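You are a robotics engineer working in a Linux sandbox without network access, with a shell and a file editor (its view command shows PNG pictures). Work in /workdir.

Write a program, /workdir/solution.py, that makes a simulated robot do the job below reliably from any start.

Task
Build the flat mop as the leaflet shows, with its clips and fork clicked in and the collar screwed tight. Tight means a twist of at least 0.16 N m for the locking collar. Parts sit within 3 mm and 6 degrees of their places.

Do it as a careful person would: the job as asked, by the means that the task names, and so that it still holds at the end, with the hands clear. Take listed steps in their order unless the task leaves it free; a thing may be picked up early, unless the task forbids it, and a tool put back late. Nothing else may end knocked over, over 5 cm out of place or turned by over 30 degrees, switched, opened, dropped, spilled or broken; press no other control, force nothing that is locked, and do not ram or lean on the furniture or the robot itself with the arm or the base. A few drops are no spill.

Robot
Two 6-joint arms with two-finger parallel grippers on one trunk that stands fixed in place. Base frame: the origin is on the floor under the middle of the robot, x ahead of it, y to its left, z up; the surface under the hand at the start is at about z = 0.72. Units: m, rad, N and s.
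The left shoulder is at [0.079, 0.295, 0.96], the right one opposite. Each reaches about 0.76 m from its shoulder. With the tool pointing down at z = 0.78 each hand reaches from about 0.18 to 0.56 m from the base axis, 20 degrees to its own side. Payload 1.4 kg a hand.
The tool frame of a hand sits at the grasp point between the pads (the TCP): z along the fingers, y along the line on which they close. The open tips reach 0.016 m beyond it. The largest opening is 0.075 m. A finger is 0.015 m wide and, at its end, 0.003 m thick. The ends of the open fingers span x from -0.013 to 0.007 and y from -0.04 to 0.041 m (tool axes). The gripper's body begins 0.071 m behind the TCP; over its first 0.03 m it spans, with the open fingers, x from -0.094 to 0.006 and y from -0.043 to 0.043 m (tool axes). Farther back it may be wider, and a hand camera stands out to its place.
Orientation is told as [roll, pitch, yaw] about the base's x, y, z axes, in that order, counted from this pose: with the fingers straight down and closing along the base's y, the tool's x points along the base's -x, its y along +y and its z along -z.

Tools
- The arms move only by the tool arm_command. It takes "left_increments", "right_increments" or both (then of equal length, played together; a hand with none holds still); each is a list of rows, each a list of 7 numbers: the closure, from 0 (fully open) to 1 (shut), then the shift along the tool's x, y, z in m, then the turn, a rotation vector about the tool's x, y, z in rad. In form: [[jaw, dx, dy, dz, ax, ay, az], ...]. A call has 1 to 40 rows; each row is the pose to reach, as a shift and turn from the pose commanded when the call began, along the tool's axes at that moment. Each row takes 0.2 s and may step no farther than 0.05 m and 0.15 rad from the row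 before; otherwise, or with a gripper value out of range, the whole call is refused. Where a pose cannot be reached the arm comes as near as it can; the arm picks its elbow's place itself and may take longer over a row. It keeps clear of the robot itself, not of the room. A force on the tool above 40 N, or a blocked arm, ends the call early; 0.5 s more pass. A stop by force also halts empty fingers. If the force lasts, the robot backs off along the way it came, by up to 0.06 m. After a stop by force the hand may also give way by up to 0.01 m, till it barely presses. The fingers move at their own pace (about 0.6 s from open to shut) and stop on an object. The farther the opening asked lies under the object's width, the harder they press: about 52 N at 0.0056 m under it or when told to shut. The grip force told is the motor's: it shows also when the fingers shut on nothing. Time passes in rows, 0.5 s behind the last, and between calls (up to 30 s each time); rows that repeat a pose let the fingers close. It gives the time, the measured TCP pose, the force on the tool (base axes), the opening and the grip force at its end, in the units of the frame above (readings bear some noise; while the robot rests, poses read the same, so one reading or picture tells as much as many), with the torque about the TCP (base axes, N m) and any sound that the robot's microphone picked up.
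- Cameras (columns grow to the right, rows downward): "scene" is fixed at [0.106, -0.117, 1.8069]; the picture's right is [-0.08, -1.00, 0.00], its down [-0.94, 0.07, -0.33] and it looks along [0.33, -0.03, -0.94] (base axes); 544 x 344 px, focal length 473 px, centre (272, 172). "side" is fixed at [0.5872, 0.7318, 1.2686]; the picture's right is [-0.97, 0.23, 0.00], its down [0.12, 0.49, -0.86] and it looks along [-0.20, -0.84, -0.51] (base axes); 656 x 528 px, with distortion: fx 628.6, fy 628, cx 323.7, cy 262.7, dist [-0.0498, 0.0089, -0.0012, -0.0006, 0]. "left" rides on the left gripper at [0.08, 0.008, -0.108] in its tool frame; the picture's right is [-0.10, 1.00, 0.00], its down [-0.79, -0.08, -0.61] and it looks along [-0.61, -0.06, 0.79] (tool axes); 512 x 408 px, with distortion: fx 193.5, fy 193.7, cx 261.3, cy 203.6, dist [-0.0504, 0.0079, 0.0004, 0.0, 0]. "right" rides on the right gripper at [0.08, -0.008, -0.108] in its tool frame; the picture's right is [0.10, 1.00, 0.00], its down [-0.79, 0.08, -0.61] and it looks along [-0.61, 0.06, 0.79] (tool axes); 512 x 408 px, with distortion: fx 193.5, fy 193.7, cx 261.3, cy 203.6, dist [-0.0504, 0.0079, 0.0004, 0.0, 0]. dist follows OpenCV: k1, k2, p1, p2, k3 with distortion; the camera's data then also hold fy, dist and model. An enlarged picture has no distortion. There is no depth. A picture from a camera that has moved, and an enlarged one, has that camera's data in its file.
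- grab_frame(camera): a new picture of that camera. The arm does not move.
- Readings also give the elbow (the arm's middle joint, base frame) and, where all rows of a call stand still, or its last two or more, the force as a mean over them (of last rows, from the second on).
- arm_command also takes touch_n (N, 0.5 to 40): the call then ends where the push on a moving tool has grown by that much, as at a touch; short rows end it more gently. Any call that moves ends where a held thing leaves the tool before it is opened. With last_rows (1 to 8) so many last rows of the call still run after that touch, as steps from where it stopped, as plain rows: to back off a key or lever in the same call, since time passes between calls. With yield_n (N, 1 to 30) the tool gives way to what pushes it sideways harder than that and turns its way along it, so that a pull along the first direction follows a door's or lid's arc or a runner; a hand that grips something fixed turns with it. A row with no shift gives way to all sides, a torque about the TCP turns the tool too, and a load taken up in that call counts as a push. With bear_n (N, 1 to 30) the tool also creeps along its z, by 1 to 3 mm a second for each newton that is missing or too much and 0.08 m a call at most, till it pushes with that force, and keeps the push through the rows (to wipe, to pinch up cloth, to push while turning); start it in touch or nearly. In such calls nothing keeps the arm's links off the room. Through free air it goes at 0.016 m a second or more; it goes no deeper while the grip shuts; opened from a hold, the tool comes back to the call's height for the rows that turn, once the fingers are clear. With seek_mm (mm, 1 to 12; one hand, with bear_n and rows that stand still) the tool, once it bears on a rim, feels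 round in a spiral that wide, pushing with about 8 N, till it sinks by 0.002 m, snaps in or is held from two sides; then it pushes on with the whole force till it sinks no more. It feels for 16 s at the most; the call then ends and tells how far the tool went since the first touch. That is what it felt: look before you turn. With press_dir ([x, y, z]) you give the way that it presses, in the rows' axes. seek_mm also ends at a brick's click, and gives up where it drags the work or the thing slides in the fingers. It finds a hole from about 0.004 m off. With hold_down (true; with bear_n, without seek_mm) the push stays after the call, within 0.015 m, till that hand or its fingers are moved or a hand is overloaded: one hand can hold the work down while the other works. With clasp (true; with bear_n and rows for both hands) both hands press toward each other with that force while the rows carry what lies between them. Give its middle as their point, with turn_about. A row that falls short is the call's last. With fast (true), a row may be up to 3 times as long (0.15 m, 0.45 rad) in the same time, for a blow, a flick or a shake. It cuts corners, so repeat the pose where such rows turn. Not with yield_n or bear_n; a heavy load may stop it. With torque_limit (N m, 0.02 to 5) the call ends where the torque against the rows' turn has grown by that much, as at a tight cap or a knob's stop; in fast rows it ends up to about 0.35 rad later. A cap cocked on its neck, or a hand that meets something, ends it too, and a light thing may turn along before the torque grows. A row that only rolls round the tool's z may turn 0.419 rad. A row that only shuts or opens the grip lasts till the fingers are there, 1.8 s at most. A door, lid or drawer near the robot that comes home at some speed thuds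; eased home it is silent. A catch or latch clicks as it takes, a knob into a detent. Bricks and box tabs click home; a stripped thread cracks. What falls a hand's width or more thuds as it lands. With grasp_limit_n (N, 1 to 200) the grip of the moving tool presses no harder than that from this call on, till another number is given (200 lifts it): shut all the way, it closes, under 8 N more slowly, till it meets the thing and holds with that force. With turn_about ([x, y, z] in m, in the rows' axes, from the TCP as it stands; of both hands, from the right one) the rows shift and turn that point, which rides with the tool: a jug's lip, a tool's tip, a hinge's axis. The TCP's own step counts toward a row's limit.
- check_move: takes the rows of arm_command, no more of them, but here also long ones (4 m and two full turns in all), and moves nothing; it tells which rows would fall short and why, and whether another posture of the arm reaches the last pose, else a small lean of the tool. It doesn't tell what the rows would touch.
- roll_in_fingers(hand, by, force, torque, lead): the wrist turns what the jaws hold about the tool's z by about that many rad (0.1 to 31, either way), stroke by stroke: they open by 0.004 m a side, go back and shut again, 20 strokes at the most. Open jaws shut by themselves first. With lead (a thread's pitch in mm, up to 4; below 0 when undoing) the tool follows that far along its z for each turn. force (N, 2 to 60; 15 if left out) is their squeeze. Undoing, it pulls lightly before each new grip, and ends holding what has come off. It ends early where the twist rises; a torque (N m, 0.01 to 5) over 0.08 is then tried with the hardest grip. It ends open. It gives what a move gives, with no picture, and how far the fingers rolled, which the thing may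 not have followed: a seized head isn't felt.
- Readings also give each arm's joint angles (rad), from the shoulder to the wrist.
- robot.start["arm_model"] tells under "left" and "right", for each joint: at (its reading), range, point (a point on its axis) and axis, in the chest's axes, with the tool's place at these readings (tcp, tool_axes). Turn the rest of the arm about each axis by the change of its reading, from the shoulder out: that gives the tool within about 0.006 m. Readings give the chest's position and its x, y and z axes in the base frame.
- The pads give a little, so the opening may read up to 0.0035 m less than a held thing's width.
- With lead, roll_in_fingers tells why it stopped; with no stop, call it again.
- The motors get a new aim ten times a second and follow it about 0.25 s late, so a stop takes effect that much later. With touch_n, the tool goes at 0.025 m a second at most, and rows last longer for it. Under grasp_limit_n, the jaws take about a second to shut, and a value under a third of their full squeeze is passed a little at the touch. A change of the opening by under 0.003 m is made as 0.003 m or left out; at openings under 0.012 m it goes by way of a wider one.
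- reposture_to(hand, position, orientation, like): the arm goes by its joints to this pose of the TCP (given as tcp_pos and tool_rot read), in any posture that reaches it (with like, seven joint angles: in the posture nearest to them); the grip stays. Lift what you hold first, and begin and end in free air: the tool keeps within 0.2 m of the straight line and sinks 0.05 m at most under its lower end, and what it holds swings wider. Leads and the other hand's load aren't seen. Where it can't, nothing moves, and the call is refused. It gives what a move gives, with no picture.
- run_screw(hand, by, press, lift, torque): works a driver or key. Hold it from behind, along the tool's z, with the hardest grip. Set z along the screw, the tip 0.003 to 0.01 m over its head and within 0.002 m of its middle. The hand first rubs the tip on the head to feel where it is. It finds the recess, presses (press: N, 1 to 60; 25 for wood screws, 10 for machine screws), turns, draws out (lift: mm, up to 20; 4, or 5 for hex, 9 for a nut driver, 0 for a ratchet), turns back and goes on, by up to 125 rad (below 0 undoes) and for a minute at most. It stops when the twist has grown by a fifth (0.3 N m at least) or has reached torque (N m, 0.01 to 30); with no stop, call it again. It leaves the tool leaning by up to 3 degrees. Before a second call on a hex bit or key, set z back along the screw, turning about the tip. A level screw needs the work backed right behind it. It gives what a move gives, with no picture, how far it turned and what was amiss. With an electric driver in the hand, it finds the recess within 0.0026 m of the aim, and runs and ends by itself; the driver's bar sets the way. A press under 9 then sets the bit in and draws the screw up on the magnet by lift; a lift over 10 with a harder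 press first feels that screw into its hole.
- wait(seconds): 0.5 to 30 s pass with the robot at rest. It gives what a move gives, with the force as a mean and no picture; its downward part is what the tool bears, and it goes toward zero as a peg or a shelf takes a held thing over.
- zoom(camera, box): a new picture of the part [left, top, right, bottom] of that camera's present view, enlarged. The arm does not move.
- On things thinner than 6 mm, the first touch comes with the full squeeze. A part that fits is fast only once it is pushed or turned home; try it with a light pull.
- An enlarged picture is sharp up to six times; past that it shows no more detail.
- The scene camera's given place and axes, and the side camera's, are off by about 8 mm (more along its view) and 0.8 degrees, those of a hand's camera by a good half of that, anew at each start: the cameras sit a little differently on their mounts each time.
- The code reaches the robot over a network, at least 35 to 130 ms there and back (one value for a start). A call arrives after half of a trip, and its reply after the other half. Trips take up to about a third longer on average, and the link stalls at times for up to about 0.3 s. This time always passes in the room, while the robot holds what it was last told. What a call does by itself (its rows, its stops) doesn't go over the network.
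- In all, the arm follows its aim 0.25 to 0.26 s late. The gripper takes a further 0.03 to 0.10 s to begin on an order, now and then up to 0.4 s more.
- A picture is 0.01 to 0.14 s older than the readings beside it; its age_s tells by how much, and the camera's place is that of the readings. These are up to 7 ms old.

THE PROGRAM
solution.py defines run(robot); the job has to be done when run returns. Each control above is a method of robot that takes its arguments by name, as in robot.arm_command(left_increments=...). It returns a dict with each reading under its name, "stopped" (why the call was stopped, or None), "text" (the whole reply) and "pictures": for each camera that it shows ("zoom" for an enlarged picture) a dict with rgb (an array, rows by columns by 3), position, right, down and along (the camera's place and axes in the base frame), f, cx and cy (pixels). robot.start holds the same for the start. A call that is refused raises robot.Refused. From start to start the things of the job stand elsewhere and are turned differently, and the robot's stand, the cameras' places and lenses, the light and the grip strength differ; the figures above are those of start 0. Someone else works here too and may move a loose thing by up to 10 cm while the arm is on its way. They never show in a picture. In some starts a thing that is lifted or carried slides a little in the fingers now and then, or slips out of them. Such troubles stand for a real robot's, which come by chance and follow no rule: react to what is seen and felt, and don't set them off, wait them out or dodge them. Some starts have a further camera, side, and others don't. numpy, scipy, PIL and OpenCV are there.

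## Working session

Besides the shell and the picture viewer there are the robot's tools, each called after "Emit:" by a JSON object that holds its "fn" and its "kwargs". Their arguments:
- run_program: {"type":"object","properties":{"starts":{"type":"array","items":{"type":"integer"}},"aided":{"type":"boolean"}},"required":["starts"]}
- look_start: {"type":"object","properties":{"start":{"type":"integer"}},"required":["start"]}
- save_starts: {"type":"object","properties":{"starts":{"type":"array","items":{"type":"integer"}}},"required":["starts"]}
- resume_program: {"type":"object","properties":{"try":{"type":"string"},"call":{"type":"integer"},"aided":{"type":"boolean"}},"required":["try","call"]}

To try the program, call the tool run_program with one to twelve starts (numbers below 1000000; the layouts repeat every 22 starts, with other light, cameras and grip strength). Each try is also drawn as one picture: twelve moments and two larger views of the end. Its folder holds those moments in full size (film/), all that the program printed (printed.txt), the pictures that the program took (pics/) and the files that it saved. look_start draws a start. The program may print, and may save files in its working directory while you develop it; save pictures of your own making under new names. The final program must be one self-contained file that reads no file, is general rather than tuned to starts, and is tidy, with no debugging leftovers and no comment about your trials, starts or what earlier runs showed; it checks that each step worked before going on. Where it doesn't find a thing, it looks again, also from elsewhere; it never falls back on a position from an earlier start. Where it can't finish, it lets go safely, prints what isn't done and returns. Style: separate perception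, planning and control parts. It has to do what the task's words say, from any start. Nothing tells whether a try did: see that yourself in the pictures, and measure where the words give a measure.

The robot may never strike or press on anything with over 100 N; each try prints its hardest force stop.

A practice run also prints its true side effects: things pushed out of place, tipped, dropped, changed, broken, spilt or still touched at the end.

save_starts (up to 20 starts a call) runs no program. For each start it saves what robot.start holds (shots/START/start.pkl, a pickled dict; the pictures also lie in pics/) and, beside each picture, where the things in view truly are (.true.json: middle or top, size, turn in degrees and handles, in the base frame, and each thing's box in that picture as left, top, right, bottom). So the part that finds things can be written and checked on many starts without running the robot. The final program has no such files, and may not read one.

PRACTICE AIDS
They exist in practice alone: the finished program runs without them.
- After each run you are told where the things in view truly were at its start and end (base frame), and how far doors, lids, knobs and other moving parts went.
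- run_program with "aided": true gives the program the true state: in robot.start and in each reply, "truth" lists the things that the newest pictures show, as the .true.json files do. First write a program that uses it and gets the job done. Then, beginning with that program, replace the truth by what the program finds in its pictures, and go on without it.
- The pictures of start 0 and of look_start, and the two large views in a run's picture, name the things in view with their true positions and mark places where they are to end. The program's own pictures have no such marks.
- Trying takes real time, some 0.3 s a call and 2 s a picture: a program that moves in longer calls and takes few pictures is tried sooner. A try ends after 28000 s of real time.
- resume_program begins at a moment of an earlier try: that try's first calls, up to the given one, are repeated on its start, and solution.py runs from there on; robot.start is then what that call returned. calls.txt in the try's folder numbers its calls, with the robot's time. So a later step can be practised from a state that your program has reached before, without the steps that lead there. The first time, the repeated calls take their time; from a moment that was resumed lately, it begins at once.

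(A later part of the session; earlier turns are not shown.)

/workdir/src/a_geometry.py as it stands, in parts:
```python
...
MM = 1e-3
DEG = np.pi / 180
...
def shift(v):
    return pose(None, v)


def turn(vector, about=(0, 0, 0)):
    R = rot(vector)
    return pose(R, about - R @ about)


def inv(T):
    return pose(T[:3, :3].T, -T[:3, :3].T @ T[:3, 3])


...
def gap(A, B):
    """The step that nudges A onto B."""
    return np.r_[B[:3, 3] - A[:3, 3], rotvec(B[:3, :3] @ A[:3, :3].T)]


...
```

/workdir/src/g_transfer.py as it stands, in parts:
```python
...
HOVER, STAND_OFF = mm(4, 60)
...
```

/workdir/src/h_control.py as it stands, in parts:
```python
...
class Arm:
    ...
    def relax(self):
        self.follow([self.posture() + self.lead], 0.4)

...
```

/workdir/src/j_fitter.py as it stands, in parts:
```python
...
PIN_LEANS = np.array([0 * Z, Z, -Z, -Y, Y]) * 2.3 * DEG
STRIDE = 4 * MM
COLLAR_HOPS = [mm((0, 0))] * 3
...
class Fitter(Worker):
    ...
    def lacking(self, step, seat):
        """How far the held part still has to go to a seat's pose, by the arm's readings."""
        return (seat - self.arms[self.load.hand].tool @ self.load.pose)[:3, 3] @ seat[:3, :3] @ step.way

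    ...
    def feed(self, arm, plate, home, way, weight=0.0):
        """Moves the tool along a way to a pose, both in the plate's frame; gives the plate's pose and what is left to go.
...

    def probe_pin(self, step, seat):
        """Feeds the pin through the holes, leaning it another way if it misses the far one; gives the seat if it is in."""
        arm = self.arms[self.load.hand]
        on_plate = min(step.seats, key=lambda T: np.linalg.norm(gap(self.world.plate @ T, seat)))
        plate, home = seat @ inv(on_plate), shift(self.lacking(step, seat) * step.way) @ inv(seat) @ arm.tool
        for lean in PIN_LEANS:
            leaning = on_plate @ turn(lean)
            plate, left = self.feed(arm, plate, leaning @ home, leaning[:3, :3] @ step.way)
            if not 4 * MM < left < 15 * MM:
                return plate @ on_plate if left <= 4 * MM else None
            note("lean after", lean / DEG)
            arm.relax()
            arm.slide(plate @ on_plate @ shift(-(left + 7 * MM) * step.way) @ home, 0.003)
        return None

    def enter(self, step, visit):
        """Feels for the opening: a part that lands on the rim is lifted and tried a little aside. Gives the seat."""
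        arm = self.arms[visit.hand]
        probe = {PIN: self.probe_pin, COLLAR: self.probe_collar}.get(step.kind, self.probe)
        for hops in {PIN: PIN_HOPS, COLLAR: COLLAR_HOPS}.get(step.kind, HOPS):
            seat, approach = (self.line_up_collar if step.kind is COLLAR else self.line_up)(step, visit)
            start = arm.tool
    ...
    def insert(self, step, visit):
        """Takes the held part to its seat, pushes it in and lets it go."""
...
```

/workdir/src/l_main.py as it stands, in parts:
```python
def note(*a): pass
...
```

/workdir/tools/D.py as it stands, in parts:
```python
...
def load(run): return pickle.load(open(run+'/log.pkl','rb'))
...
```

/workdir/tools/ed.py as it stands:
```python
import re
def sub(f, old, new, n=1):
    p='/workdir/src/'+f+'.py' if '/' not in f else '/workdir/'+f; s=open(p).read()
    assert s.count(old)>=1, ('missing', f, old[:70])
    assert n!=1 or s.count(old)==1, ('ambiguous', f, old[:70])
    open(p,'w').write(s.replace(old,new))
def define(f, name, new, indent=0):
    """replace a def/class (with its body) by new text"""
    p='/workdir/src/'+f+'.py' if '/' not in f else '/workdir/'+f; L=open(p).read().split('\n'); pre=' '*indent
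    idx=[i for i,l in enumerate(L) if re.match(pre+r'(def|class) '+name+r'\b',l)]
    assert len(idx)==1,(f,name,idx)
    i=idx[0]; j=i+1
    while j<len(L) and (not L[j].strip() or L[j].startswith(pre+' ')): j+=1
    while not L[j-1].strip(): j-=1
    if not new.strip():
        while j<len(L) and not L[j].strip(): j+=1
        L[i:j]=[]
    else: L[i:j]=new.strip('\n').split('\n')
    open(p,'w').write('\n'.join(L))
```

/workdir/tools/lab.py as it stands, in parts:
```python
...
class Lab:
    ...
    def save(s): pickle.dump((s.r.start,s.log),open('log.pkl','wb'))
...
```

```bash
cd /workdir; grep "CASE\|Trouble\|Error" runs/047_start28/log.txt | cut -c1-200; grep "FEED" runs/047_start28/log.txt | head -32 | sed 's/ [0-9]*s\]/]/; s/  */ /g'
```

```text
[443 9s] CASE 1.500 1 first -1.674 left -0.423 slid 0.638 back -3.960 -0.086 slid -2.376 True
[518 17s] CASE 1.500 0 first -1.415 left -0.207 slid 0.021 back -0.390 -0.282 slid -2.218 True
[587 25s] CASE 3 0 first -4.539 left -0.006 slid 0.520 back -8.504 -2.397 slid -1.838 True
[662 33s] CASE 3 1 first 3.230 left -0.112 slid 0.949 back -1.844 -3.499 slid -2.312 True
[696 36s] CASE 1.500 -1 first 4.018 left 44.863 slid 1.048 back -3.446 -4.694 slid -2.585 True
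[770 44s] CASE 0.700 0.500 first -3.926 left -0.026 slid 0.982 back -5.494 -3.178 slid -2.396 True
[840 51s] CASE 0 0 first -3.141 left 7.492 slid 13.734 back 33.707 -0.624 slid -3.474 True
[915 59s] CASE 0 1 first -2.083 left -0.029 slid 0.458 back -0.307 -1.165 slid -1.986 True
[386] FEED 0.000 left 6.589 slid 0.288 [0.43 0.38 0.7 ] [-0.03 0.46 -0.01 0.18]
[388] FEED 0.086 left 1.848 slid 0.045 [-0.12 -0.29 0.7 ] [-0.39 0.58 0. 0.13]
[390] FEED 0 left -1.674 slid 0.256 [1.21 0.13 0.9 ] [-0.41 0.51 0.02 0.06]
[392] FEED 0.000 left 35.512 slid -0.291 [ 0.24 0.69 -0.2 ] [-0.23 0.19 0.1 0.03]
[394] FEED 0.109 left 31.673 slid -0.282 [ 0.45 -2.43 0.1 ] [-0.13 0.25 0.1 0.01]
[396] FEED 0.144 left 27.492 slid -0.303 [ 0.16 -0.61 -0.9 ] [-0.19 0.34 0.03 0.08]
[398] FEED 0.108 left 24.235 slid -0.292 [ 0.78 -1.95 -0.7 ] [-0.11 0.2 0.05 0.02]
[400] FEED 0.292 left 20.474 slid -0.300 [ 0.7 -1.65 -0.3 ] [-0. -0.28 -0.13 -0.01]
[402] FEED 0.350 left 16.431 slid -0.167 [ 1.11 -1.57 0.3 ] [-0.41 0.33 -0.17 0.07]
[404] FEED 0.314 left 13.692 slid -0.023 [ 0.74 -0.95 -0.5 ] [-0.14 0.2 -0.15 0.03]
[406] FEED 0.594 left 9.151 slid 0.164 [ 0.84 -1.05 -1. ] [-0.29 -0. -0.33 0.15]
[408] FEED 0.408 left 4.948 slid 0.036 [ 0.08 -0.41 0.9 ] [-0.32 0.15 0.03 0.2 ]
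[410] FEED 0.396 left 0.244 slid 0.238 [ 0.63 -1.14 0.1 ] [-0.12 0.17 -0.01 0.27]
[412] FEED 0.160 left -0.423 slid 0.382 [ 1.44 -0.99 -0.5 ] [0.08 0.05 0.12 0.04]
[415] FEED 0.000 left 41.290 slid 2.639 [-1.83 1.39 -0.5 ] [-0.31 -0.47 0.17 0.53]
[417] FEED 0.348 left 37.734 slid 2.538 [-0.74 1.34 -1. ] [-0.5 -0.67 0.3 0.1 ]
[419] FEED 0.480 left 35.363 slid 2.756 [-0.77 0.64 -0.4 ] [-0.68 -0.87 0.1 0.14]
[421] FEED 0.837 left 32.775 slid 3.132 [-1.13 1.56 -0.5 ] [-0.53 -1.08 -0.14 -0.02]
[423] FEED 1.096 left 30.169 slid 3.176 [-1.32 1.67 -1. ] [-0.64 -1.38 -0.15 -0.3 ]
[425] FEED 1.451 left 26.121 slid 2.929 [-1.43 1.47 -0.1 ] [-0.58 -0.93 0.2 -0.05]
[427] FEED 1.489 left 21.574 slid 3.052 [-0.33 -0.58 -0.6 ] [-0.51 -1.05 0.24 -0.32]
[429] FEED 1.331 left 18.459 slid 3.077 [-0.5 1.93 0.2 ] [-0.73 -1.01 0.27 -0.1 ]
[431] FEED 1.540 left 14.130 slid 3.183 [-0.84 1.14 0.6 ] [-0.73 -0.98 0.16 -0.13]
[433] FEED 1.429 left 9.013 slid 3.185 [-0.57 0.53 1. ] [-0.52 -0.91 0.24 -0.23]
[435] FEED 1.151 left 4.945 slid 2.862 [-0.27 0.61 1. ] [-0.73 -0.78 0.38 -0.21]
[437] FEED 1.210 left 2.323 slid 3.225 [-0.55 1.03 -0.2 ] [-1.01 -0.76 0.34 0.02]
[439] FEED 1.468 left -3.960 slid 3.034 [-1.49 0.17 0.2 ] [-0.61 -0.87 0.49 -0.22]
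[441] FEED 0.000 left 3.756 slid -0.383 [-1.02 1.65 0.9 ] [-0.09 -0.36 0.03 -0.3 ]
[443] FEED 0.515 left -0.086 slid -0.657 [-0.38 0.32 1.3 ] [-0.72 -0.12 0.38 -0.35]
[461] FEED 0.000 left 4.179 slid -0.072 [-0.5 0.03 0.3 ] [ 0.2 0.72 0.1 -0.01]
[463] FEED 0 left -1.415 slid -0.667 [ 0.75 -0.94 -0. ] [-0.34 1.1 -0.24 0.1 ]
[465] FEED 0.000 left 35.706 slid 0.159 [ 0.44 0.78 -0.3 ] [-0.01 0.47 -0.32 0.01]
```

```bash
cd /workdir; python - <<'E'
import sys; sys.path.insert(0,'tools')
from ed import *
define('j_fitter','probe_pin','''    def probe_pin(self, step, seat):
        """Feeds the pin through the holes, leaning it another way if it misses the far one, or else out again.

        Gives the seat if it stays in. Once past the first rim it bears down: if it lifts the plate, it takes it along.
        """
        arm = self.arms[self.load.hand]
        on_plate = min(step.seats, key=lambda T: np.linalg.norm(gap(self.world.plate @ T, seat)))
        way, home = on_plate[:3, :3] @ step.way, shift(self.lacking(step, seat) * step.way) @ inv(seat) @ arm.tool
        plate, left = self.feed(arm, seat @ inv(on_plate), shift((5 * MM - step.depth) * way) @ on_plate @ home, way)
        for lean in PIN_LEANS:
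            leaning = on_plate @ turn(lean)
            plate, left = self.feed(arm, plate, leaning @ home, leaning[:3, :3] @ step.way, PIN_WEIGHT)
            if left < 4 * MM:
                return plate @ on_plate
            arm.relax()
            if left > 15 * MM:
                break
            note("lean after", lean / DEG)
            plate, _ = self.feed(arm, plate, shift(-(left + 6 * MM) * way) @ on_plate @ home, -way, PIN_WEIGHT)
        plate, left = self.feed(arm, plate, shift(-(step.depth + HOVER) * way) @ on_plate @ home, -way, PIN_WEIGHT)
        return plate @ on_plate if left > 10 * MM else None''',4)
sub('j_fitter','STRIDE = 4 * MM','STRIDE, PIN_WEIGHT = 4 * MM, 2.0')
E
grep "SEATED pin\|TROUBLE" runs/046_start15/log.txt | tail -22 | sed 's/ [0-9]*s\]/]/; s/  */ /g' | cut -c1-150; echo; grep "SEATED pin\|TROUBLE" runs/046_start18/log.txt | head -22 | sed 's/ [0-9]*s\]/]/; s/  */ /g' | cut -c1-150; sed -n '/^def find_plate/,/^def fit_plate/p' src/e_vision.py
```

```text
[104] TROUBLE the fingers missed the clip
[321] TROUBLE the socket is not where it was
[430] SEATED pin [-0.57 0.06 -0.51 -7.86 -2.03 -0.37] 0.764 err [ 0.2 -1. 0.2] true [0.338, -0.207, 0.762] yaw -80.0 tilt 11
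[926] SEATED pin [-1.63 0.24 -0.67 11.11 -1.77 -1.33] 0.960 err [0.6 0.2 0.2] true [0.338, -0.208, 0.762] yaw -81.0 tilt 8
[947] SEATED pin [-0.28 0.74 -0.33 2.94 -0.81 -0.97] 0.932 err [ 1.3 -1.6 0.1] true [0.338, -0.207, 0.762] yaw -81.0 tilt 8
[961] SEATED pin [-0.53 0.38 -0.52 -3.8 -0.56 -0.85] 0.891 err [ 1. -0.8 0.1] true [0.338, -0.207, 0.762] yaw -81.0 tilt 2
[972] SEATED pin [-0.55 0.42 -0.57 -4.17 -0.64 -0.75] 0.908 err [ 1.3 -1.4 -0.1] true [0.338, -0.207, 0.762] yaw -81.0 tilt 3
[983] SEATED pin [-0.46 0.39 -0.62 -4.56 -0.55 -0.81] 0.901 err [ 1.2 -0.7 -0.1] true [0.338, -0.207, 0.762] yaw -81.0 tilt 3
[994] SEATED pin [-0.47 0.39 -0.59 -4.89 -0.63 -0.76] 0.892 err [ 1.2 -1.4 -0.1] true [0.338, -0.207, 0.762] yaw -81.0 tilt 3
[1007] SEATED pin [-0.58 0.41 -0.57 -3.98 -0.54 -0.88] 0.901 err [ 1.4 -1.7 -0.3] true [0.338, -0.207, 0.762] yaw -81.0 tilt 3
[1018] SEATED pin [-0.52 0.41 -0.6 -4.42 -0.61 -0.8 ] 0.895 err [ 1.3 -1.2 -0. ] true [0.338, -0.207, 0.762] yaw -81.0 tilt 3
[1029] TROUBLE the pin does not stay square in its seat
[1034] TROUBLE the plate is not in sight
[1038] TROUBLE the plate is not in sight
[1042] TROUBLE the plate is not in sight
[1046] TROUBLE the plate is not in sight
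[1050] TROUBLE the plate is not in sight
[1054] TROUBLE the plate is not in sight
[1058] TROUBLE the plate is not in sight
[1062] TROUBLE the plate is not in sight
[1066] TROUBLE the plate is not in sight

[400] SEATED pin [-0.63 0.39 -0.37 0.46 -0.4 -0.66] 0.922 err [-4.9 0.3 0.1] true [0.384, -0.104, 0.762] yaw -82.0 tilt 5
[892] SEATED pin [-1.22 0.02 -0.38 -6.42 -1.91 0.31] 0.803 err [-3.6 -0.4 0.3] true [0.384, -0.106, 0.762] yaw -82.0 tilt 7
[903] SEATED pin [-0.83 0.57 -0.07 -5.05 -0.4 0.03] 0.903 err [-3.6 0.1 0.1] true [0.384, -0.106, 0.762] yaw -82.0 tilt 3
[914] SEATED pin [-0.81 0.42 0.02 -4.81 -0.45 0.05] 0.895 err [-4.1 0.5 0.2] true [0.384, -0.106, 0.762] yaw -83.0 tilt 3
[926] SEATED pin [-0.89 0.69 -0.11 -4.95 -0.32 -0.18] 0.871 err [-3.7 0.3 0. ] true [0.384, -0.106, 0.762] yaw -82.0 tilt 3
[937] SEATED pin [-0.78 0.51 -0.04 -5.04 -0.32 0. ] 0.872 err [-4.1 0.6 0.1] true [0.384, -0.106, 0.762] yaw -82.0 tilt 3
[949] SEATED pin [-0.86 0.58 -0.06 -4.93 -0.35 -0.01] 0.902 err [-3.6 0.3 0.3] true [0.384, -0.106, 0.762] yaw -82.0 tilt 3
[960] SEATED pin [-0.88 0.45 -0.03 -4.77 -0.42 0.09] 0.897 err [-4.1 0.4 0.3] true [0.384, -0.106, 0.762] yaw -83.0 tilt 3
[971] SEATED pin [-0.94 0.52 -0.05 -4.88 -0.39 -0. ] 0.894 err [-3.7 0.1 0.2] true [0.384, -0.106, 0.762] yaw -82.0 tilt 3
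[980] TROUBLE the pin does not stay square in its seat
[1002] SEATED pin [-1.3 -0.1 -0.18 2.22 -1.51 -0.26] 0.936 err [-4.9 1.9 0.2] true [0.384, -0.106, 0.762] yaw -82.0 tilt 3
[1022] SEATED pin [-0.25 0.34 0.09 -5.34 0.18 -0.33] 0.895 err [-4.2 -1.7 0.1] true [0.384, -0.105, 0.762] yaw -82.0 tilt 4
[1033] SEATED pin [-0.27 0.57 -0.06 -5.1 -0.41 -0.03] 0.895 err [-3.8 -0.9 0. ] true [0.384, -0.105, 0.762] yaw -82.0 tilt 3
[1045] SEATED pin [-0.19 0.52 -0.03 -4.78 -0.35 -0. ] 0.894 err [-3.9 -1.2 -0.1] true [0.384, -0.105, 0.762] yaw -83.0 tilt 3
[1056] SEATED pin [-0.31 0.48 -0.02 -5.15 -0.42 -0.02] 0.893 err [-3.7 -0.8 -0. ] true [0.384, -0.105, 0.762] yaw -82.0 tilt 3
[1067] SEATED pin [-0.23 0.61 -0.07 -4.89 -0.38 -0.07] 0.893 err [-3.9 -0.5 0.1] true [0.384, -0.105, 0.762] yaw -83.0 tilt 3
[1078] SEATED pin [-0.24 0.52 -0.03 -4.27 -0.47 0. ] 0.898 err [-3.7 -0.9 -0. ] true [0.384, -0.105, 0.762] yaw -83.0 tilt 3
[1090] SEATED pin [-0.53 0.28 -0.51 -4.44 -0.31 -0.52] 0.897 err [-4.2 -0.1 0.2] true [0.384, -0.105, 0.762] yaw -83.0 tilt 3
[1100] TROUBLE the pin does not stay square in its seat
[1122] SEATED pin [-0.12 0.07 -0.23 -5.22 -2.37 0.13] 0.816 err [-5.4 0.4 -0.3] true [0.384, -0.105, 0.762] yaw -83.0 tilt 3
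[1133] SEATED pin [-0.33 0.59 -0.06 -4.49 -0.42 -0.06] 0.891 err [-4.4 -0.4 -0. ] true [0.384, -0.105, 0.762] yaw -83.0 tilt 3
[1144] SEATED pin [-0.27 0.55 -0.04 -5.05 -0.16 -0.15] 0.896 err [-4. -0.9 0.1] true [0.384, -0.105, 0.762] yaw -82.0 tilt 3
def find_plate(cameras, wide):
    """The plate's pose as the scene camera sees it."""
    fits = []
    for place in teal_patches(wide):
        view = cameras.look("scene", around(place, 0.19))
        fits.append(find_near(PLATE, rest_poses(PLATE, place), view, 0.06, 10))
        if fits[-1].score > SURE:
            break
    best = max(fits, key=lambda fit: fit.score, default=None)
    if best is None or best.score < LIKELY:
        raise Trouble("the plate is not in sight")
    return best.pose


def fit_plate(cameras, world, hand, radius=0.0, close_ups=(), load=None):
```

```bash
cd /workdir; grep -n "^SURE\|LIKELY,\|, LIKELY" src/*.py | head -3; grep -h "   plate [0-9.]* [0-9.]* n[0-9]* $" runs/046_*/log.txt runs/033_*/log.txt| awk '{printf "%s/%s ", $4,$5}' | cut -c1-900; echo; ls runs/046_start15/fit_103* runs/046_start15/fit_32*; sed -n '/^def teal_patches/,/^def /p;/^def find_near/,/^def /p' src/e_search.py src/e_vision.py
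```

```text
src/e_search.py:5:SURE, GOOD, LIKELY, FAINT = 0.65, 0.45, 0.4, 0.25
0.81/0.92 0.76/0.88 0.73/0.78 0.55/0.65 0.26/0.41 0.26/0.41 0.26/0.36 0.26/0.36 0.26/0.41 0.26/0.41 0.26/0.41 0.26/0.36 0.26/0.41 0.94/0.98 0.94/0.98 0.98/0.99 0.99/0.99 1.00/0.99 1.00/0.99 0.68/0.76 0.68/0.77 0.68/0.77 0.68/0.77 0.68/0.77 0.68/0.77 0.68/0.76 0.68/0.77 0.68/0.77 0.78/0.98 0.74/0.98 0.73/0.96 0.95/0.99 0.95/0.99 0.89/0.96 0.49/0.75 0.52/0.71 0.75/0.83 0.76/0.83 0.75/0.83 0.75/0.83 0.75/0.83 0.75/0.83 0.75/0.83 0.75/0.83 0.77/0.83 0.76/0.83 0.99/0.99 0.99/0.99 0.76/0.97 0.80/0.97 0.69/0.92 0.56/0.78 0.56/0.78 0.96/0.99 0.96/0.99 0.81/0.87 0.70/0.80 1.00/0.99 1.00/0.99 0.94/0.98 0.94/0.98 0.66/0.73 0.67/0.73 0.67/0.73 0.66/0.72 0.66/0.73 0.66/0.73 0.67/0.73 0.65/0.74 0.66/0.73 0.91/0.98 0.90/0.98 

runs/046_start15/fit_1034_plate.jpg
runs/046_start15/fit_1038_plate.jpg
runs/046_start15/fit_321_thing.jpg
runs/046_start15/fit_326_plate.jpg
runs/046_start15/fit_328_plate.jpg
def teal_patches(view):
    """The middles of the largest patches of the plate's colour."""
    like = cv2.GaussianBlur(from_above(view, view.likeness[TEAL], PLATE_TOP)[0], (0, 0), 2)
    outlines = cv2.findContours((like > 0.4).astype(np.uint8), cv2.RETR_EXTERNAL, cv2.CHAIN_APPROX_SIMPLE)[0]
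    middles = [cv2.minAreaRect(outline)[0] for outline in sorted(outlines, key=cv2.contourArea, reverse=True)[:3]]
    return [np.r_[GRID[int(row), int(column)], TABLE_Z + PLATE_TOP] for column, row in middles]


def floor_at(things, places):
```

```bash
cd /workdir; python -c "
from PIL import Image
fs=['runs/046_start15/fit_326_plate.jpg','runs/046_start15/fit_1034_plate.jpg']
ims=[Image.open(f) for f in fs]
W=sum(i.width for i in ims);H=max(i.height for i in ims)
o=Image.new('RGB',(W,H));x=0
for i in ims:o.paste(i,(x,0));x+=i.width
o.save('view/a.png')"; cat src/e_search.py | sed -n 40,160p; sed -n 78,135p src/e_vision.py
```

```text
def blobs(kind, view, known, most):
    """Places where the view shows a patch of the part's colour and about its size, each after its clearness."""
    found, blockers = [], view.blockers + [solid for thing in known for solid in thing.solids]
    height, size = BLOBS[kind]
    for floor in (0, STAND_HEIGHT):
        like, shown = from_above(view, view.likeness[kind.colour], floor + height)
        inner, outer, seen = (cv2.GaussianBlur(image, (0, 0), share * size / CELL)
                              for image, share in ((like, 0.5), (like, 1.6), (shown.astype(np.float32), 1.6)))
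        response = (inner - outer / np.maximum(seen, 0.3)) * shown
        peaks = (response > 0.12) & (response == cv2.dilate(response, np.ones((2 * int(1.5 * size / CELL) + 1,) * 2)))
        places = np.c_[GRID[peaks], np.full(peaks.sum(), TABLE_Z + floor + height)]
        free = ~hidden(blockers, view.eye, places, 6 * MM) & (np.abs(floor_at(known, places) - floor) < STAND_HEIGHT / 2)
        found += zip(response[peaks][free], places[free])
    return sorted(found, key=lambda blob: -blob[0])[:most]


def teal_patches(view):
    """The middles of the largest patches of the plate's colour."""
    like = cv2.GaussianBlur(from_above(view, view.likeness[TEAL], PLATE_TOP)[0], (0, 0), 2)
    outlines = cv2.findContours((like > 0.4).astype(np.uint8), cv2.RETR_EXTERNAL, cv2.CHAIN_APPROX_SIMPLE)[0]
    middles = [cv2.minAreaRect(outline)[0] for outline in sorted(outlines, key=cv2.contourArea, reverse=True)[:3]]
    return [np.r_[GRID[int(row), int(column)], TABLE_Z + PLATE_TOP] for column, row in middles]


def floor_at(things, places):
    """The height over the table of what a part lies on at places (..., 3)."""
    floor = np.zeros(np.shape(places)[:-1])
    for hull in (thing.hull for thing in things if thing.kind in (PLATE, STAND)):
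        over = hull.distance(places * (1, 1, 0) + (hull.high[2] - MM) * Z) < 0
        floor = np.maximum(floor, over * (hull.high[2] - TABLE_Z))
    return floor


def grounded(kind, T, view, floor):
    """The pose moved along the line of sight till the thing lies on a floor that far over the table."""
    ray = apply(T, kind.middle) - view.eye
    drop = TABLE_Z + floor - apply(T, kind.hull.corners)[:, 2].min()
    return shift(ray * drop / min(ray[2], -0.3 * np.linalg.norm(ray))) @ T


def search(kind, views, known, most, rests=1, doubt=3.0, found=(), mistaken=()):
    """The things of a kind that the views show apart from the known ones, with those found before; clearest first.

    A find counts less where one has proved mistaken before.
    """
    found, blockers = list(found), [solid for thing in known for solid in thing.solids]
    places = [(*blob, view) for view in views for blob in blobs(kind, view, known, most + 2)]
    for _, place, view in sorted(places, key=lambda item: -item[0])[:3 * most + 6]:
        sure = [thing for thing in found if thing.score > SURE]
        if len(sure) >= most:
            break
        if any(np.linalg.norm((thing.middle - place)[:2]) < 0.035 for thing in sure):
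            continue
        radius = 0.01 + 0.45 * BLOBS[kind][1] + kind.radius / 4
        floor = floor_at(known, place)
        poses = [shift(floor * Z) @ T for T in rest_poses(kind, place, rests)]
        fit = find_near(kind, poses, view, radius, doubt, blockers)
        new = Thing(kind, grounded(kind, fit.pose, view, floor), fit.score * standing_out(kind, fit.pose, view))
        new.score *= 0.6 ** sum(old.kind is kind and np.linalg.norm(old.middle - new.middle) < 0.02 for old in mistaken)
        same = [thing for thing in found if np.linalg.norm((thing.middle - new.middle)[:2]) < max(0.027, kind.radius)]
        if all(new.score > thing.score for thing in same):
            found = [thing for thing in found if thing not in same] + [new]
    return sorted(found, key=lambda thing: -thing.score)


def find_leaflet(views, plate):
    """The leaflet, which leans behind the parts and faces the robot; or None."""
    found = []
    for view in views:
        for _, place in blobs(LEAFLET, view, [], 7):
            if np.linalg.norm(place - plate[:3, 3]) > 0.15:
                fit = find_near(LEAFLET, [T for T in rest_poses(LEAFLET, place) if T[0, 0] > 0.8], view, 0.09, 10)
                found.append(Thing(LEAFLET, grounded(LEAFLET, fit.pose, view, 0), fit.score))
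    return max((thing for thing in found if thing.score > LIKELY), key=lambda thing: thing.score, default=None)


def find_tube(views, stand, known, may_lie):
    """The tube: in its stand, unless it may have been dropped and is seen lying."""
    lying = search(TUBE, views, known, 1) if may_lie else []
    upright = Thing(TUBE, stand.pose @ shift(STAND_FLOOR * Z), SURE, (STAND_HEIGHT + 0.01) * Z)
    return [max(lying + [upright], key=lambda thing: thing.score)]


def standing_out(kind, T, view):
    """How much of the shape's outline has another colour beside it."""
    edges = visible_edges(kind.shape, T, view)
    ours = edges.outline & (edges.colour == kind.colour)
    if not ours.any():
        return 0.0
    beside = edges.points + 2 * (edges.outside - edges.points)
    return 1 - 0.6 * view.like(edges.colour[ours], view.project(apply(T, beside[ours]))).mean()


def bare_table(views):
    """The cells in which some view shows nothing but the table."""
    bare = np.zeros(GRID.shape[:2], bool)
    for view in views:
        red, blue, light = view.tints
        plain = (np.abs(blue - red) < 0.11) & (np.abs(red) < 0.07) & (light > -1.2)
        bare |= from_above(view, plain.astype(np.float32), 0)[0] > 0.5
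    return cv2.medianBlur(bare.astype(np.uint8), 5) > 0


def right_edge(bare):
    """The y at which the table ends on the right, where a wall may stand."""
    share = bare[(GRID[:, 0, 0] > 0.25) & (GRID[:, 0, 0] < 0.58)].mean(axis=0)
    solid = np.convolve(share > 0.45, np.ones(15), "full")[14:] == 15
    return GRID[0, solid.argmax(), 1]


def hole_shown(T, view, blockers):
    """From -1 to 1, how surely the socket in this pose has its cross hole where the view should show it."""
    eye = apply(inv(T), view.eye)
    centre = np.array([np.sign(eye[0]) * 11.8 * MM, 0, SOCKET_HOLE])
    spots = [apply(T, centre + ring(r, 0, 12) @ ALONG_X.T) for r in mm(1.3, 5.5)]
    if hidden([*view.blockers, *blockers], view.eye, spots[0], 1 * MM).any() or not view.shows(view.project(spots[1])).all():
        return 0.0
    inside, around = (np.median(sample(view.tints[2], view.project(points))) for points in spots)
    return (2 * ramp(around - inside, 0.08, 0.55) - 1) * ramp(abs(unit(eye - centre)[0]), 0.3, 0.7)


class World:
    """Where the plate, the parts and the things around them are."""

    def __init__(self, calibration):
        self.calibration = calibration
        self.built, self.loose = [], []
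        self.stand = self.leaflet = self.bare = None
        self.wall = -0.55

    @property
    def plate(self):
        return self.calibration.plate()

    def built_things(self):
        return [Thing(PLATE, self.plate)] + [Thing(kind, self.plate @ seat) for kind, seat in self.built]

    def fixtures(self):
        return self.built_things() + [thing for thing in (self.stand, self.leaflet) if thing]

    def assembly(self):
        """The shape of the plate with the parts on it; those that may lie loosely only block the view."""
        return sum(((kind.shape if kind in (CLIP, FORK, SOCKET) else kind.shape.faceless(3 * MM)).moved(seat)
                    for kind, seat in self.built), PLATE.shape)

    def free_seats(self, step):
        return [seat for seat in step.seats if not any(seat is taken for _, taken in self.built)]

    def obstacles(self, without=None):
        solids = [box((-1, -2, 0), (2, self.wall + 0.01, 2)), box((-1, 0.58, 0), (2, 2, 1.05))]
        solids += [solid for thing in self.built_things() for solid in thing.solids]
        solids += [thing.hull.grown(5 * MM) for thing in self.loose if thing is not without]
        return solids + [thing.hull.grown(margin) for thing, margin in ((self.stand, 2 * MM), (self.leaflet, 0.015)) if thing]

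    def blockers(self, without=None):
        return [solid for thing in self.fixtures() + self.loose if thing is not without for solid in thing.solids]


@dataclass
class Load:
    """A part in a hand, with its poses: where it lay, and in the tool's frame as last seen and as gripped or slid to."""
    hand: str
    kind: Kind
    width: float
    lay: np.ndarray
    pose: np.ndarray
    gripped: np.ndarray
    troubles: int = 0

    @property
    def cloud(self):
        return apply(self.pose, self.kind.cloud)

    @property
    def grasp(self):
        return Grasp(inv(self.pose), self.width)
```

View /workdir/view/a.png

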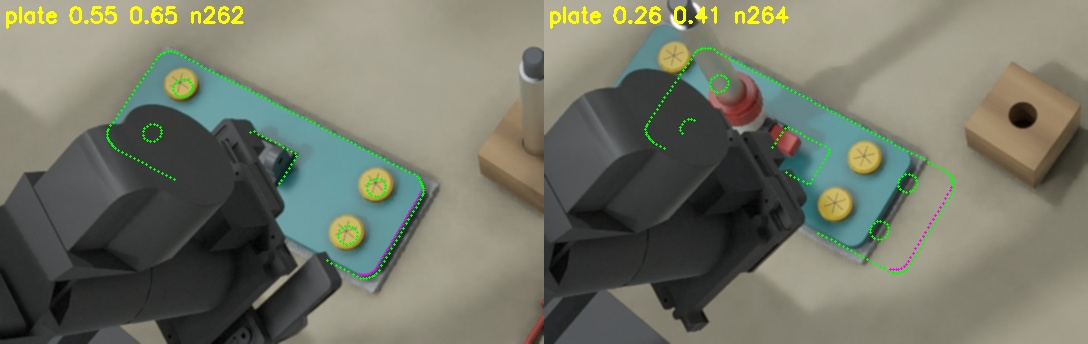

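```bash
cd /workdir; sed -n 1,77p src/e_vision.py; sed -n 20,39p src/e_search.py; sed -n '/def __init__/,/def tool/p;/def loosen_plate/,/def update/p' src/e_calibration.py
```

```text
# =============================================================================
# Perception: the cameras and what is known of the table
# =============================================================================

def camera_pose(picture):
    axes = np.c_[picture["right"], picture["down"], picture["along"]]
    return pose(Rotation.from_matrix(axes).as_matrix(), picture["position"])


def around(point, radius):
    return point + radius * np.vstack([np.eye(3), -np.eye(3)])


def table_patch(xs, ys):
    return np.array(list(itertools.product(xs, ys, (TABLE_Z, TABLE_Z + 0.05))))


class Cameras:
    """Takes enlarged pictures of chosen places and gives each one its camera's true pose."""

    def __init__(self, link, arms):
        self.link, self.arms = link, arms
        self.lenses = {name: link.readings["pictures"][name] for name in ("scene", *HANDS)}
        self.mounts = {name: camera_pose(lens) for name, lens in self.lenses.items()}
        for hand, arm in arms.items():
            self.mounts[hand] = inv(arm.reading) @ self.mounts[hand]
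        self.chromas = {name: (0.0, 0.0) for name in self.lenses}

    def pose(self, name):
        return self.arms[name].tool @ self.mounts[name] if name in HANDS else self.mounts[name]

    def frame(self, name, points):
        """The part of the camera's plain picture that holds these points."""
        lens = self.lenses[name]
        size = np.array(lens["rgb"].shape[1::-1])
        if points is None:
            return [0, 0, *map(int, size)]
        local = apply(inv(self.pose(name)), points)
        rays = np.clip(local[:, :2] / np.maximum(local[:, 2:], 0.01), -1.6, 1.6)
        k1, k2 = lens.get("dist", (0, 0))[:2]
        squares = (rays**2).sum(axis=1, keepdims=True)
        uv = np.clip((lens["cx"], lens["cy"]) + lens["f"] * rays * (1 + k1 * squares + k2 * squares**2), 0, size)
        half = size / 2 * np.clip((np.ptp(uv, axis=0) / size).max(), 1 / 6, 1)
        middle = np.clip((uv.min(axis=0) + uv.max(axis=0)) / 2, half, size - half)
        return [int(v) for v in np.r_[middle - half, middle + half]]

    def look(self, name, points=None):
        reply = self.link.call("zoom", camera=name, box=self.frame(name, points))
        picture, blockers = reply["pictures"]["zoom"], []
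        for hand, arm in self.arms.items():
            if hand == name or name not in HANDS:
                solids = finger_solids(arm.width) + (HAND_BODY[:1] if hand == name else HAND_BODY)
                blockers += [solid.moved(arm.tool) for solid in solids]
        return View(picture["rgb"], self.pose(name), picture["f"], (picture["cx"] - 0.5, picture["cy"] - 0.5),
                    self.chromas[name], blockers)

    def balance(self, name):
        """Learns the table's colour in this camera's pictures; gives its whole view."""
        view = self.look(name)
        uv = view.project(disc(0.2, 0.01) + (0.45, -0.1, TABLE_Z))
        self.chromas[name] = view.table_chroma = np.median(chroma(sample(view.image, uv[view.shows(uv)])), axis=1)
        return view

    def fit_mount(self, hand):
        """Corrects a hand camera's place by the open fingers that it shows; tells whether they were clear."""
        arm = self.arms[hand]
        view = self.look(hand, apply(arm.tool, mm((20, 57, 10), (-20, -57, 10))))
        view.camera, view.blockers = self.mounts[hand], []
        fit = fit_fingertips(view, arm.width)
        if fit.support > 0.8:
            self.mounts[hand] = inv(fit.pose) @ self.mounts[hand]
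        return fit.support > 0.8

    def tiles(self, name):
        """Views that together cover the table."""
        return [self.look(name, table_patch(xs, (y - 0.23, y + 0.23)))
                for y in (-0.45, -0.08, 0.29) for xs in ((0.2, 0.52), (0.46, 0.8))]

    @property
    def middle(self):
        return apply(self.pose, self.kind.middle)

    @property
    def hull(self):
        return self.kind.hull.moved(self.pose)

    @property
    def solids(self):
        return [solid.moved(self.pose) for solid in self.kind.shape.solids]


def from_above(view, image, height):
    """An image of the view laid out on the table's grid at a height, and the cells that the view shows."""
    points = np.dstack([GRID, np.full(GRID.shape[:2], TABLE_Z + height)])
    uv = view.project(points)
    shown = view.shows(uv) & ((points - view.eye) @ view.camera[:3, 2] > 0.03)
    return sample(image, uv) * shown, shown
    def __init__(self):
        self.state = np.zeros(2 * len(self.ARM_SPREAD) + 3)
        self.spread = np.diag(np.r_[self.ARM_SPREAD, self.ARM_SPREAD, 1, 1, 1] ** 2)

    def errors(self, hand, state=None):
        return (self.state if state is None else state)[:-3].reshape(2, -1)[HANDS.index(hand)]

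    def ends(self, hand, state=None):
        """The errors of an arm's base and of its flange, as poses."""
        errors = self.errors(hand, state)
        return shift(errors[6:9]) @ turn(np.r_[errors[9:11], 0], ARM_BASE[hand]), nudge(np.eye(4), errors[11:])

    def tool(self, hand, reading, state=None):
    def loosen_plate(self, spread, T=None):
        """Lets the plate have moved by about that far, to the pose T if one is given."""
        self.spread[-3:, -3:] += np.diag([spread, spread, spread / 0.1]) ** 2
        if T is not None:
            self.state[-3:] = T[0, 3], T[1, 3], heading(T[:3, 0])

    def update(self, hand, reading, fit):
```

```bash
cd /workdir; grep -n "^def find_near" -A22 src/*.py | cut -d- -f3- | cut -c1-150; grep -n "^def rest_poses" -A12 src/*.py | cut -d- -f3- | cut -c1-150; grep -n "def plate" -A5 src/e_calibration.py; grep -n "find_plate" src/*.py tools/x_debug.py | cut -c1-140
```

```text
src/d_perception.py:273:def find_near(kind, poses, view, radius, doubt=1.0, blockers=()):
    """The best fit of a part on the table within the radius of these poses; doubt widens the camera's errors."""
    grain = max(kind.radius / 12, 2 * MM)
    prior = belief((0.02, 0.02, 1.5 * MM * doubt), (0.4 * DEG * doubt, 0.4 * DEG * doubt, 0.3))
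    starts = match(kind.shape, poses, disc(radius, grain), view, grain, blockers)
    fits = [fit_edges(kind.shape, T, [view], prior, 1.6 * grain, blockers) for T in starts]
    return max(fits, key=lambda fit: fit.score, default=Fit(poses[0], np.zeros((6, 6)), 0.0, 0.0, 0))
src/d_perception.py:264:def rest_poses(kind, place, rests=None):
    """Ways in which a part may lie with its middle over a place, turned in small steps."""
    poses = []
    for rest in kind.rests[:rests]:
        period = kind.period if abs(rest[2, 2]) > 0.99 else 2 * np.pi
        poses += [shift((*place[:2], 0)) @ turn(Z * a) @ rest for a in np.arange(0, max(period, 0.01), 12 * DEG)]
    return poses


def find_near(kind, poses, view, radius, doubt=1.0, blockers=()):
    """The best fit of a part on the table within the radius of these poses; doubt widens the camera's errors."""
    grain = max(kind.radius / 12, 2 * MM)
    prior = belief((0.02, 0.02, 1.5 * MM * doubt), (0.4 * DEG * doubt, 0.4 * DEG * doubt, 0.3))
46:    def plate(self, state=None):
47-        x, y, yaw = (self.state if state is None else state)[-3:]
48-        return pose(rot(Z * yaw), (x, y, TABLE_Z + PLATE_TOP))
49-
50-    def loosen_plate(self, spread, T=None):
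51-        """Lets the plate have moved by about that far, to the pose T if one is given."""
src/e_vision.py:137:def find_plate(cameras, wide):
src/i_worker.py:83:        world.calibration.loosen_plate(0, find_plate(cameras, wide))
src/i_worker.py:122:        seen = PLATE.twin_near(find_plate(cameras, cameras.look("scene")), world.plate)
tools/x_debug.py:73:_wrap('sight_thing'); _wrap('sight_tube'); _wrap('fit_plate'); _wrap('sight_load'); _wrap('find_plate'); _wrap('fit_fing
```

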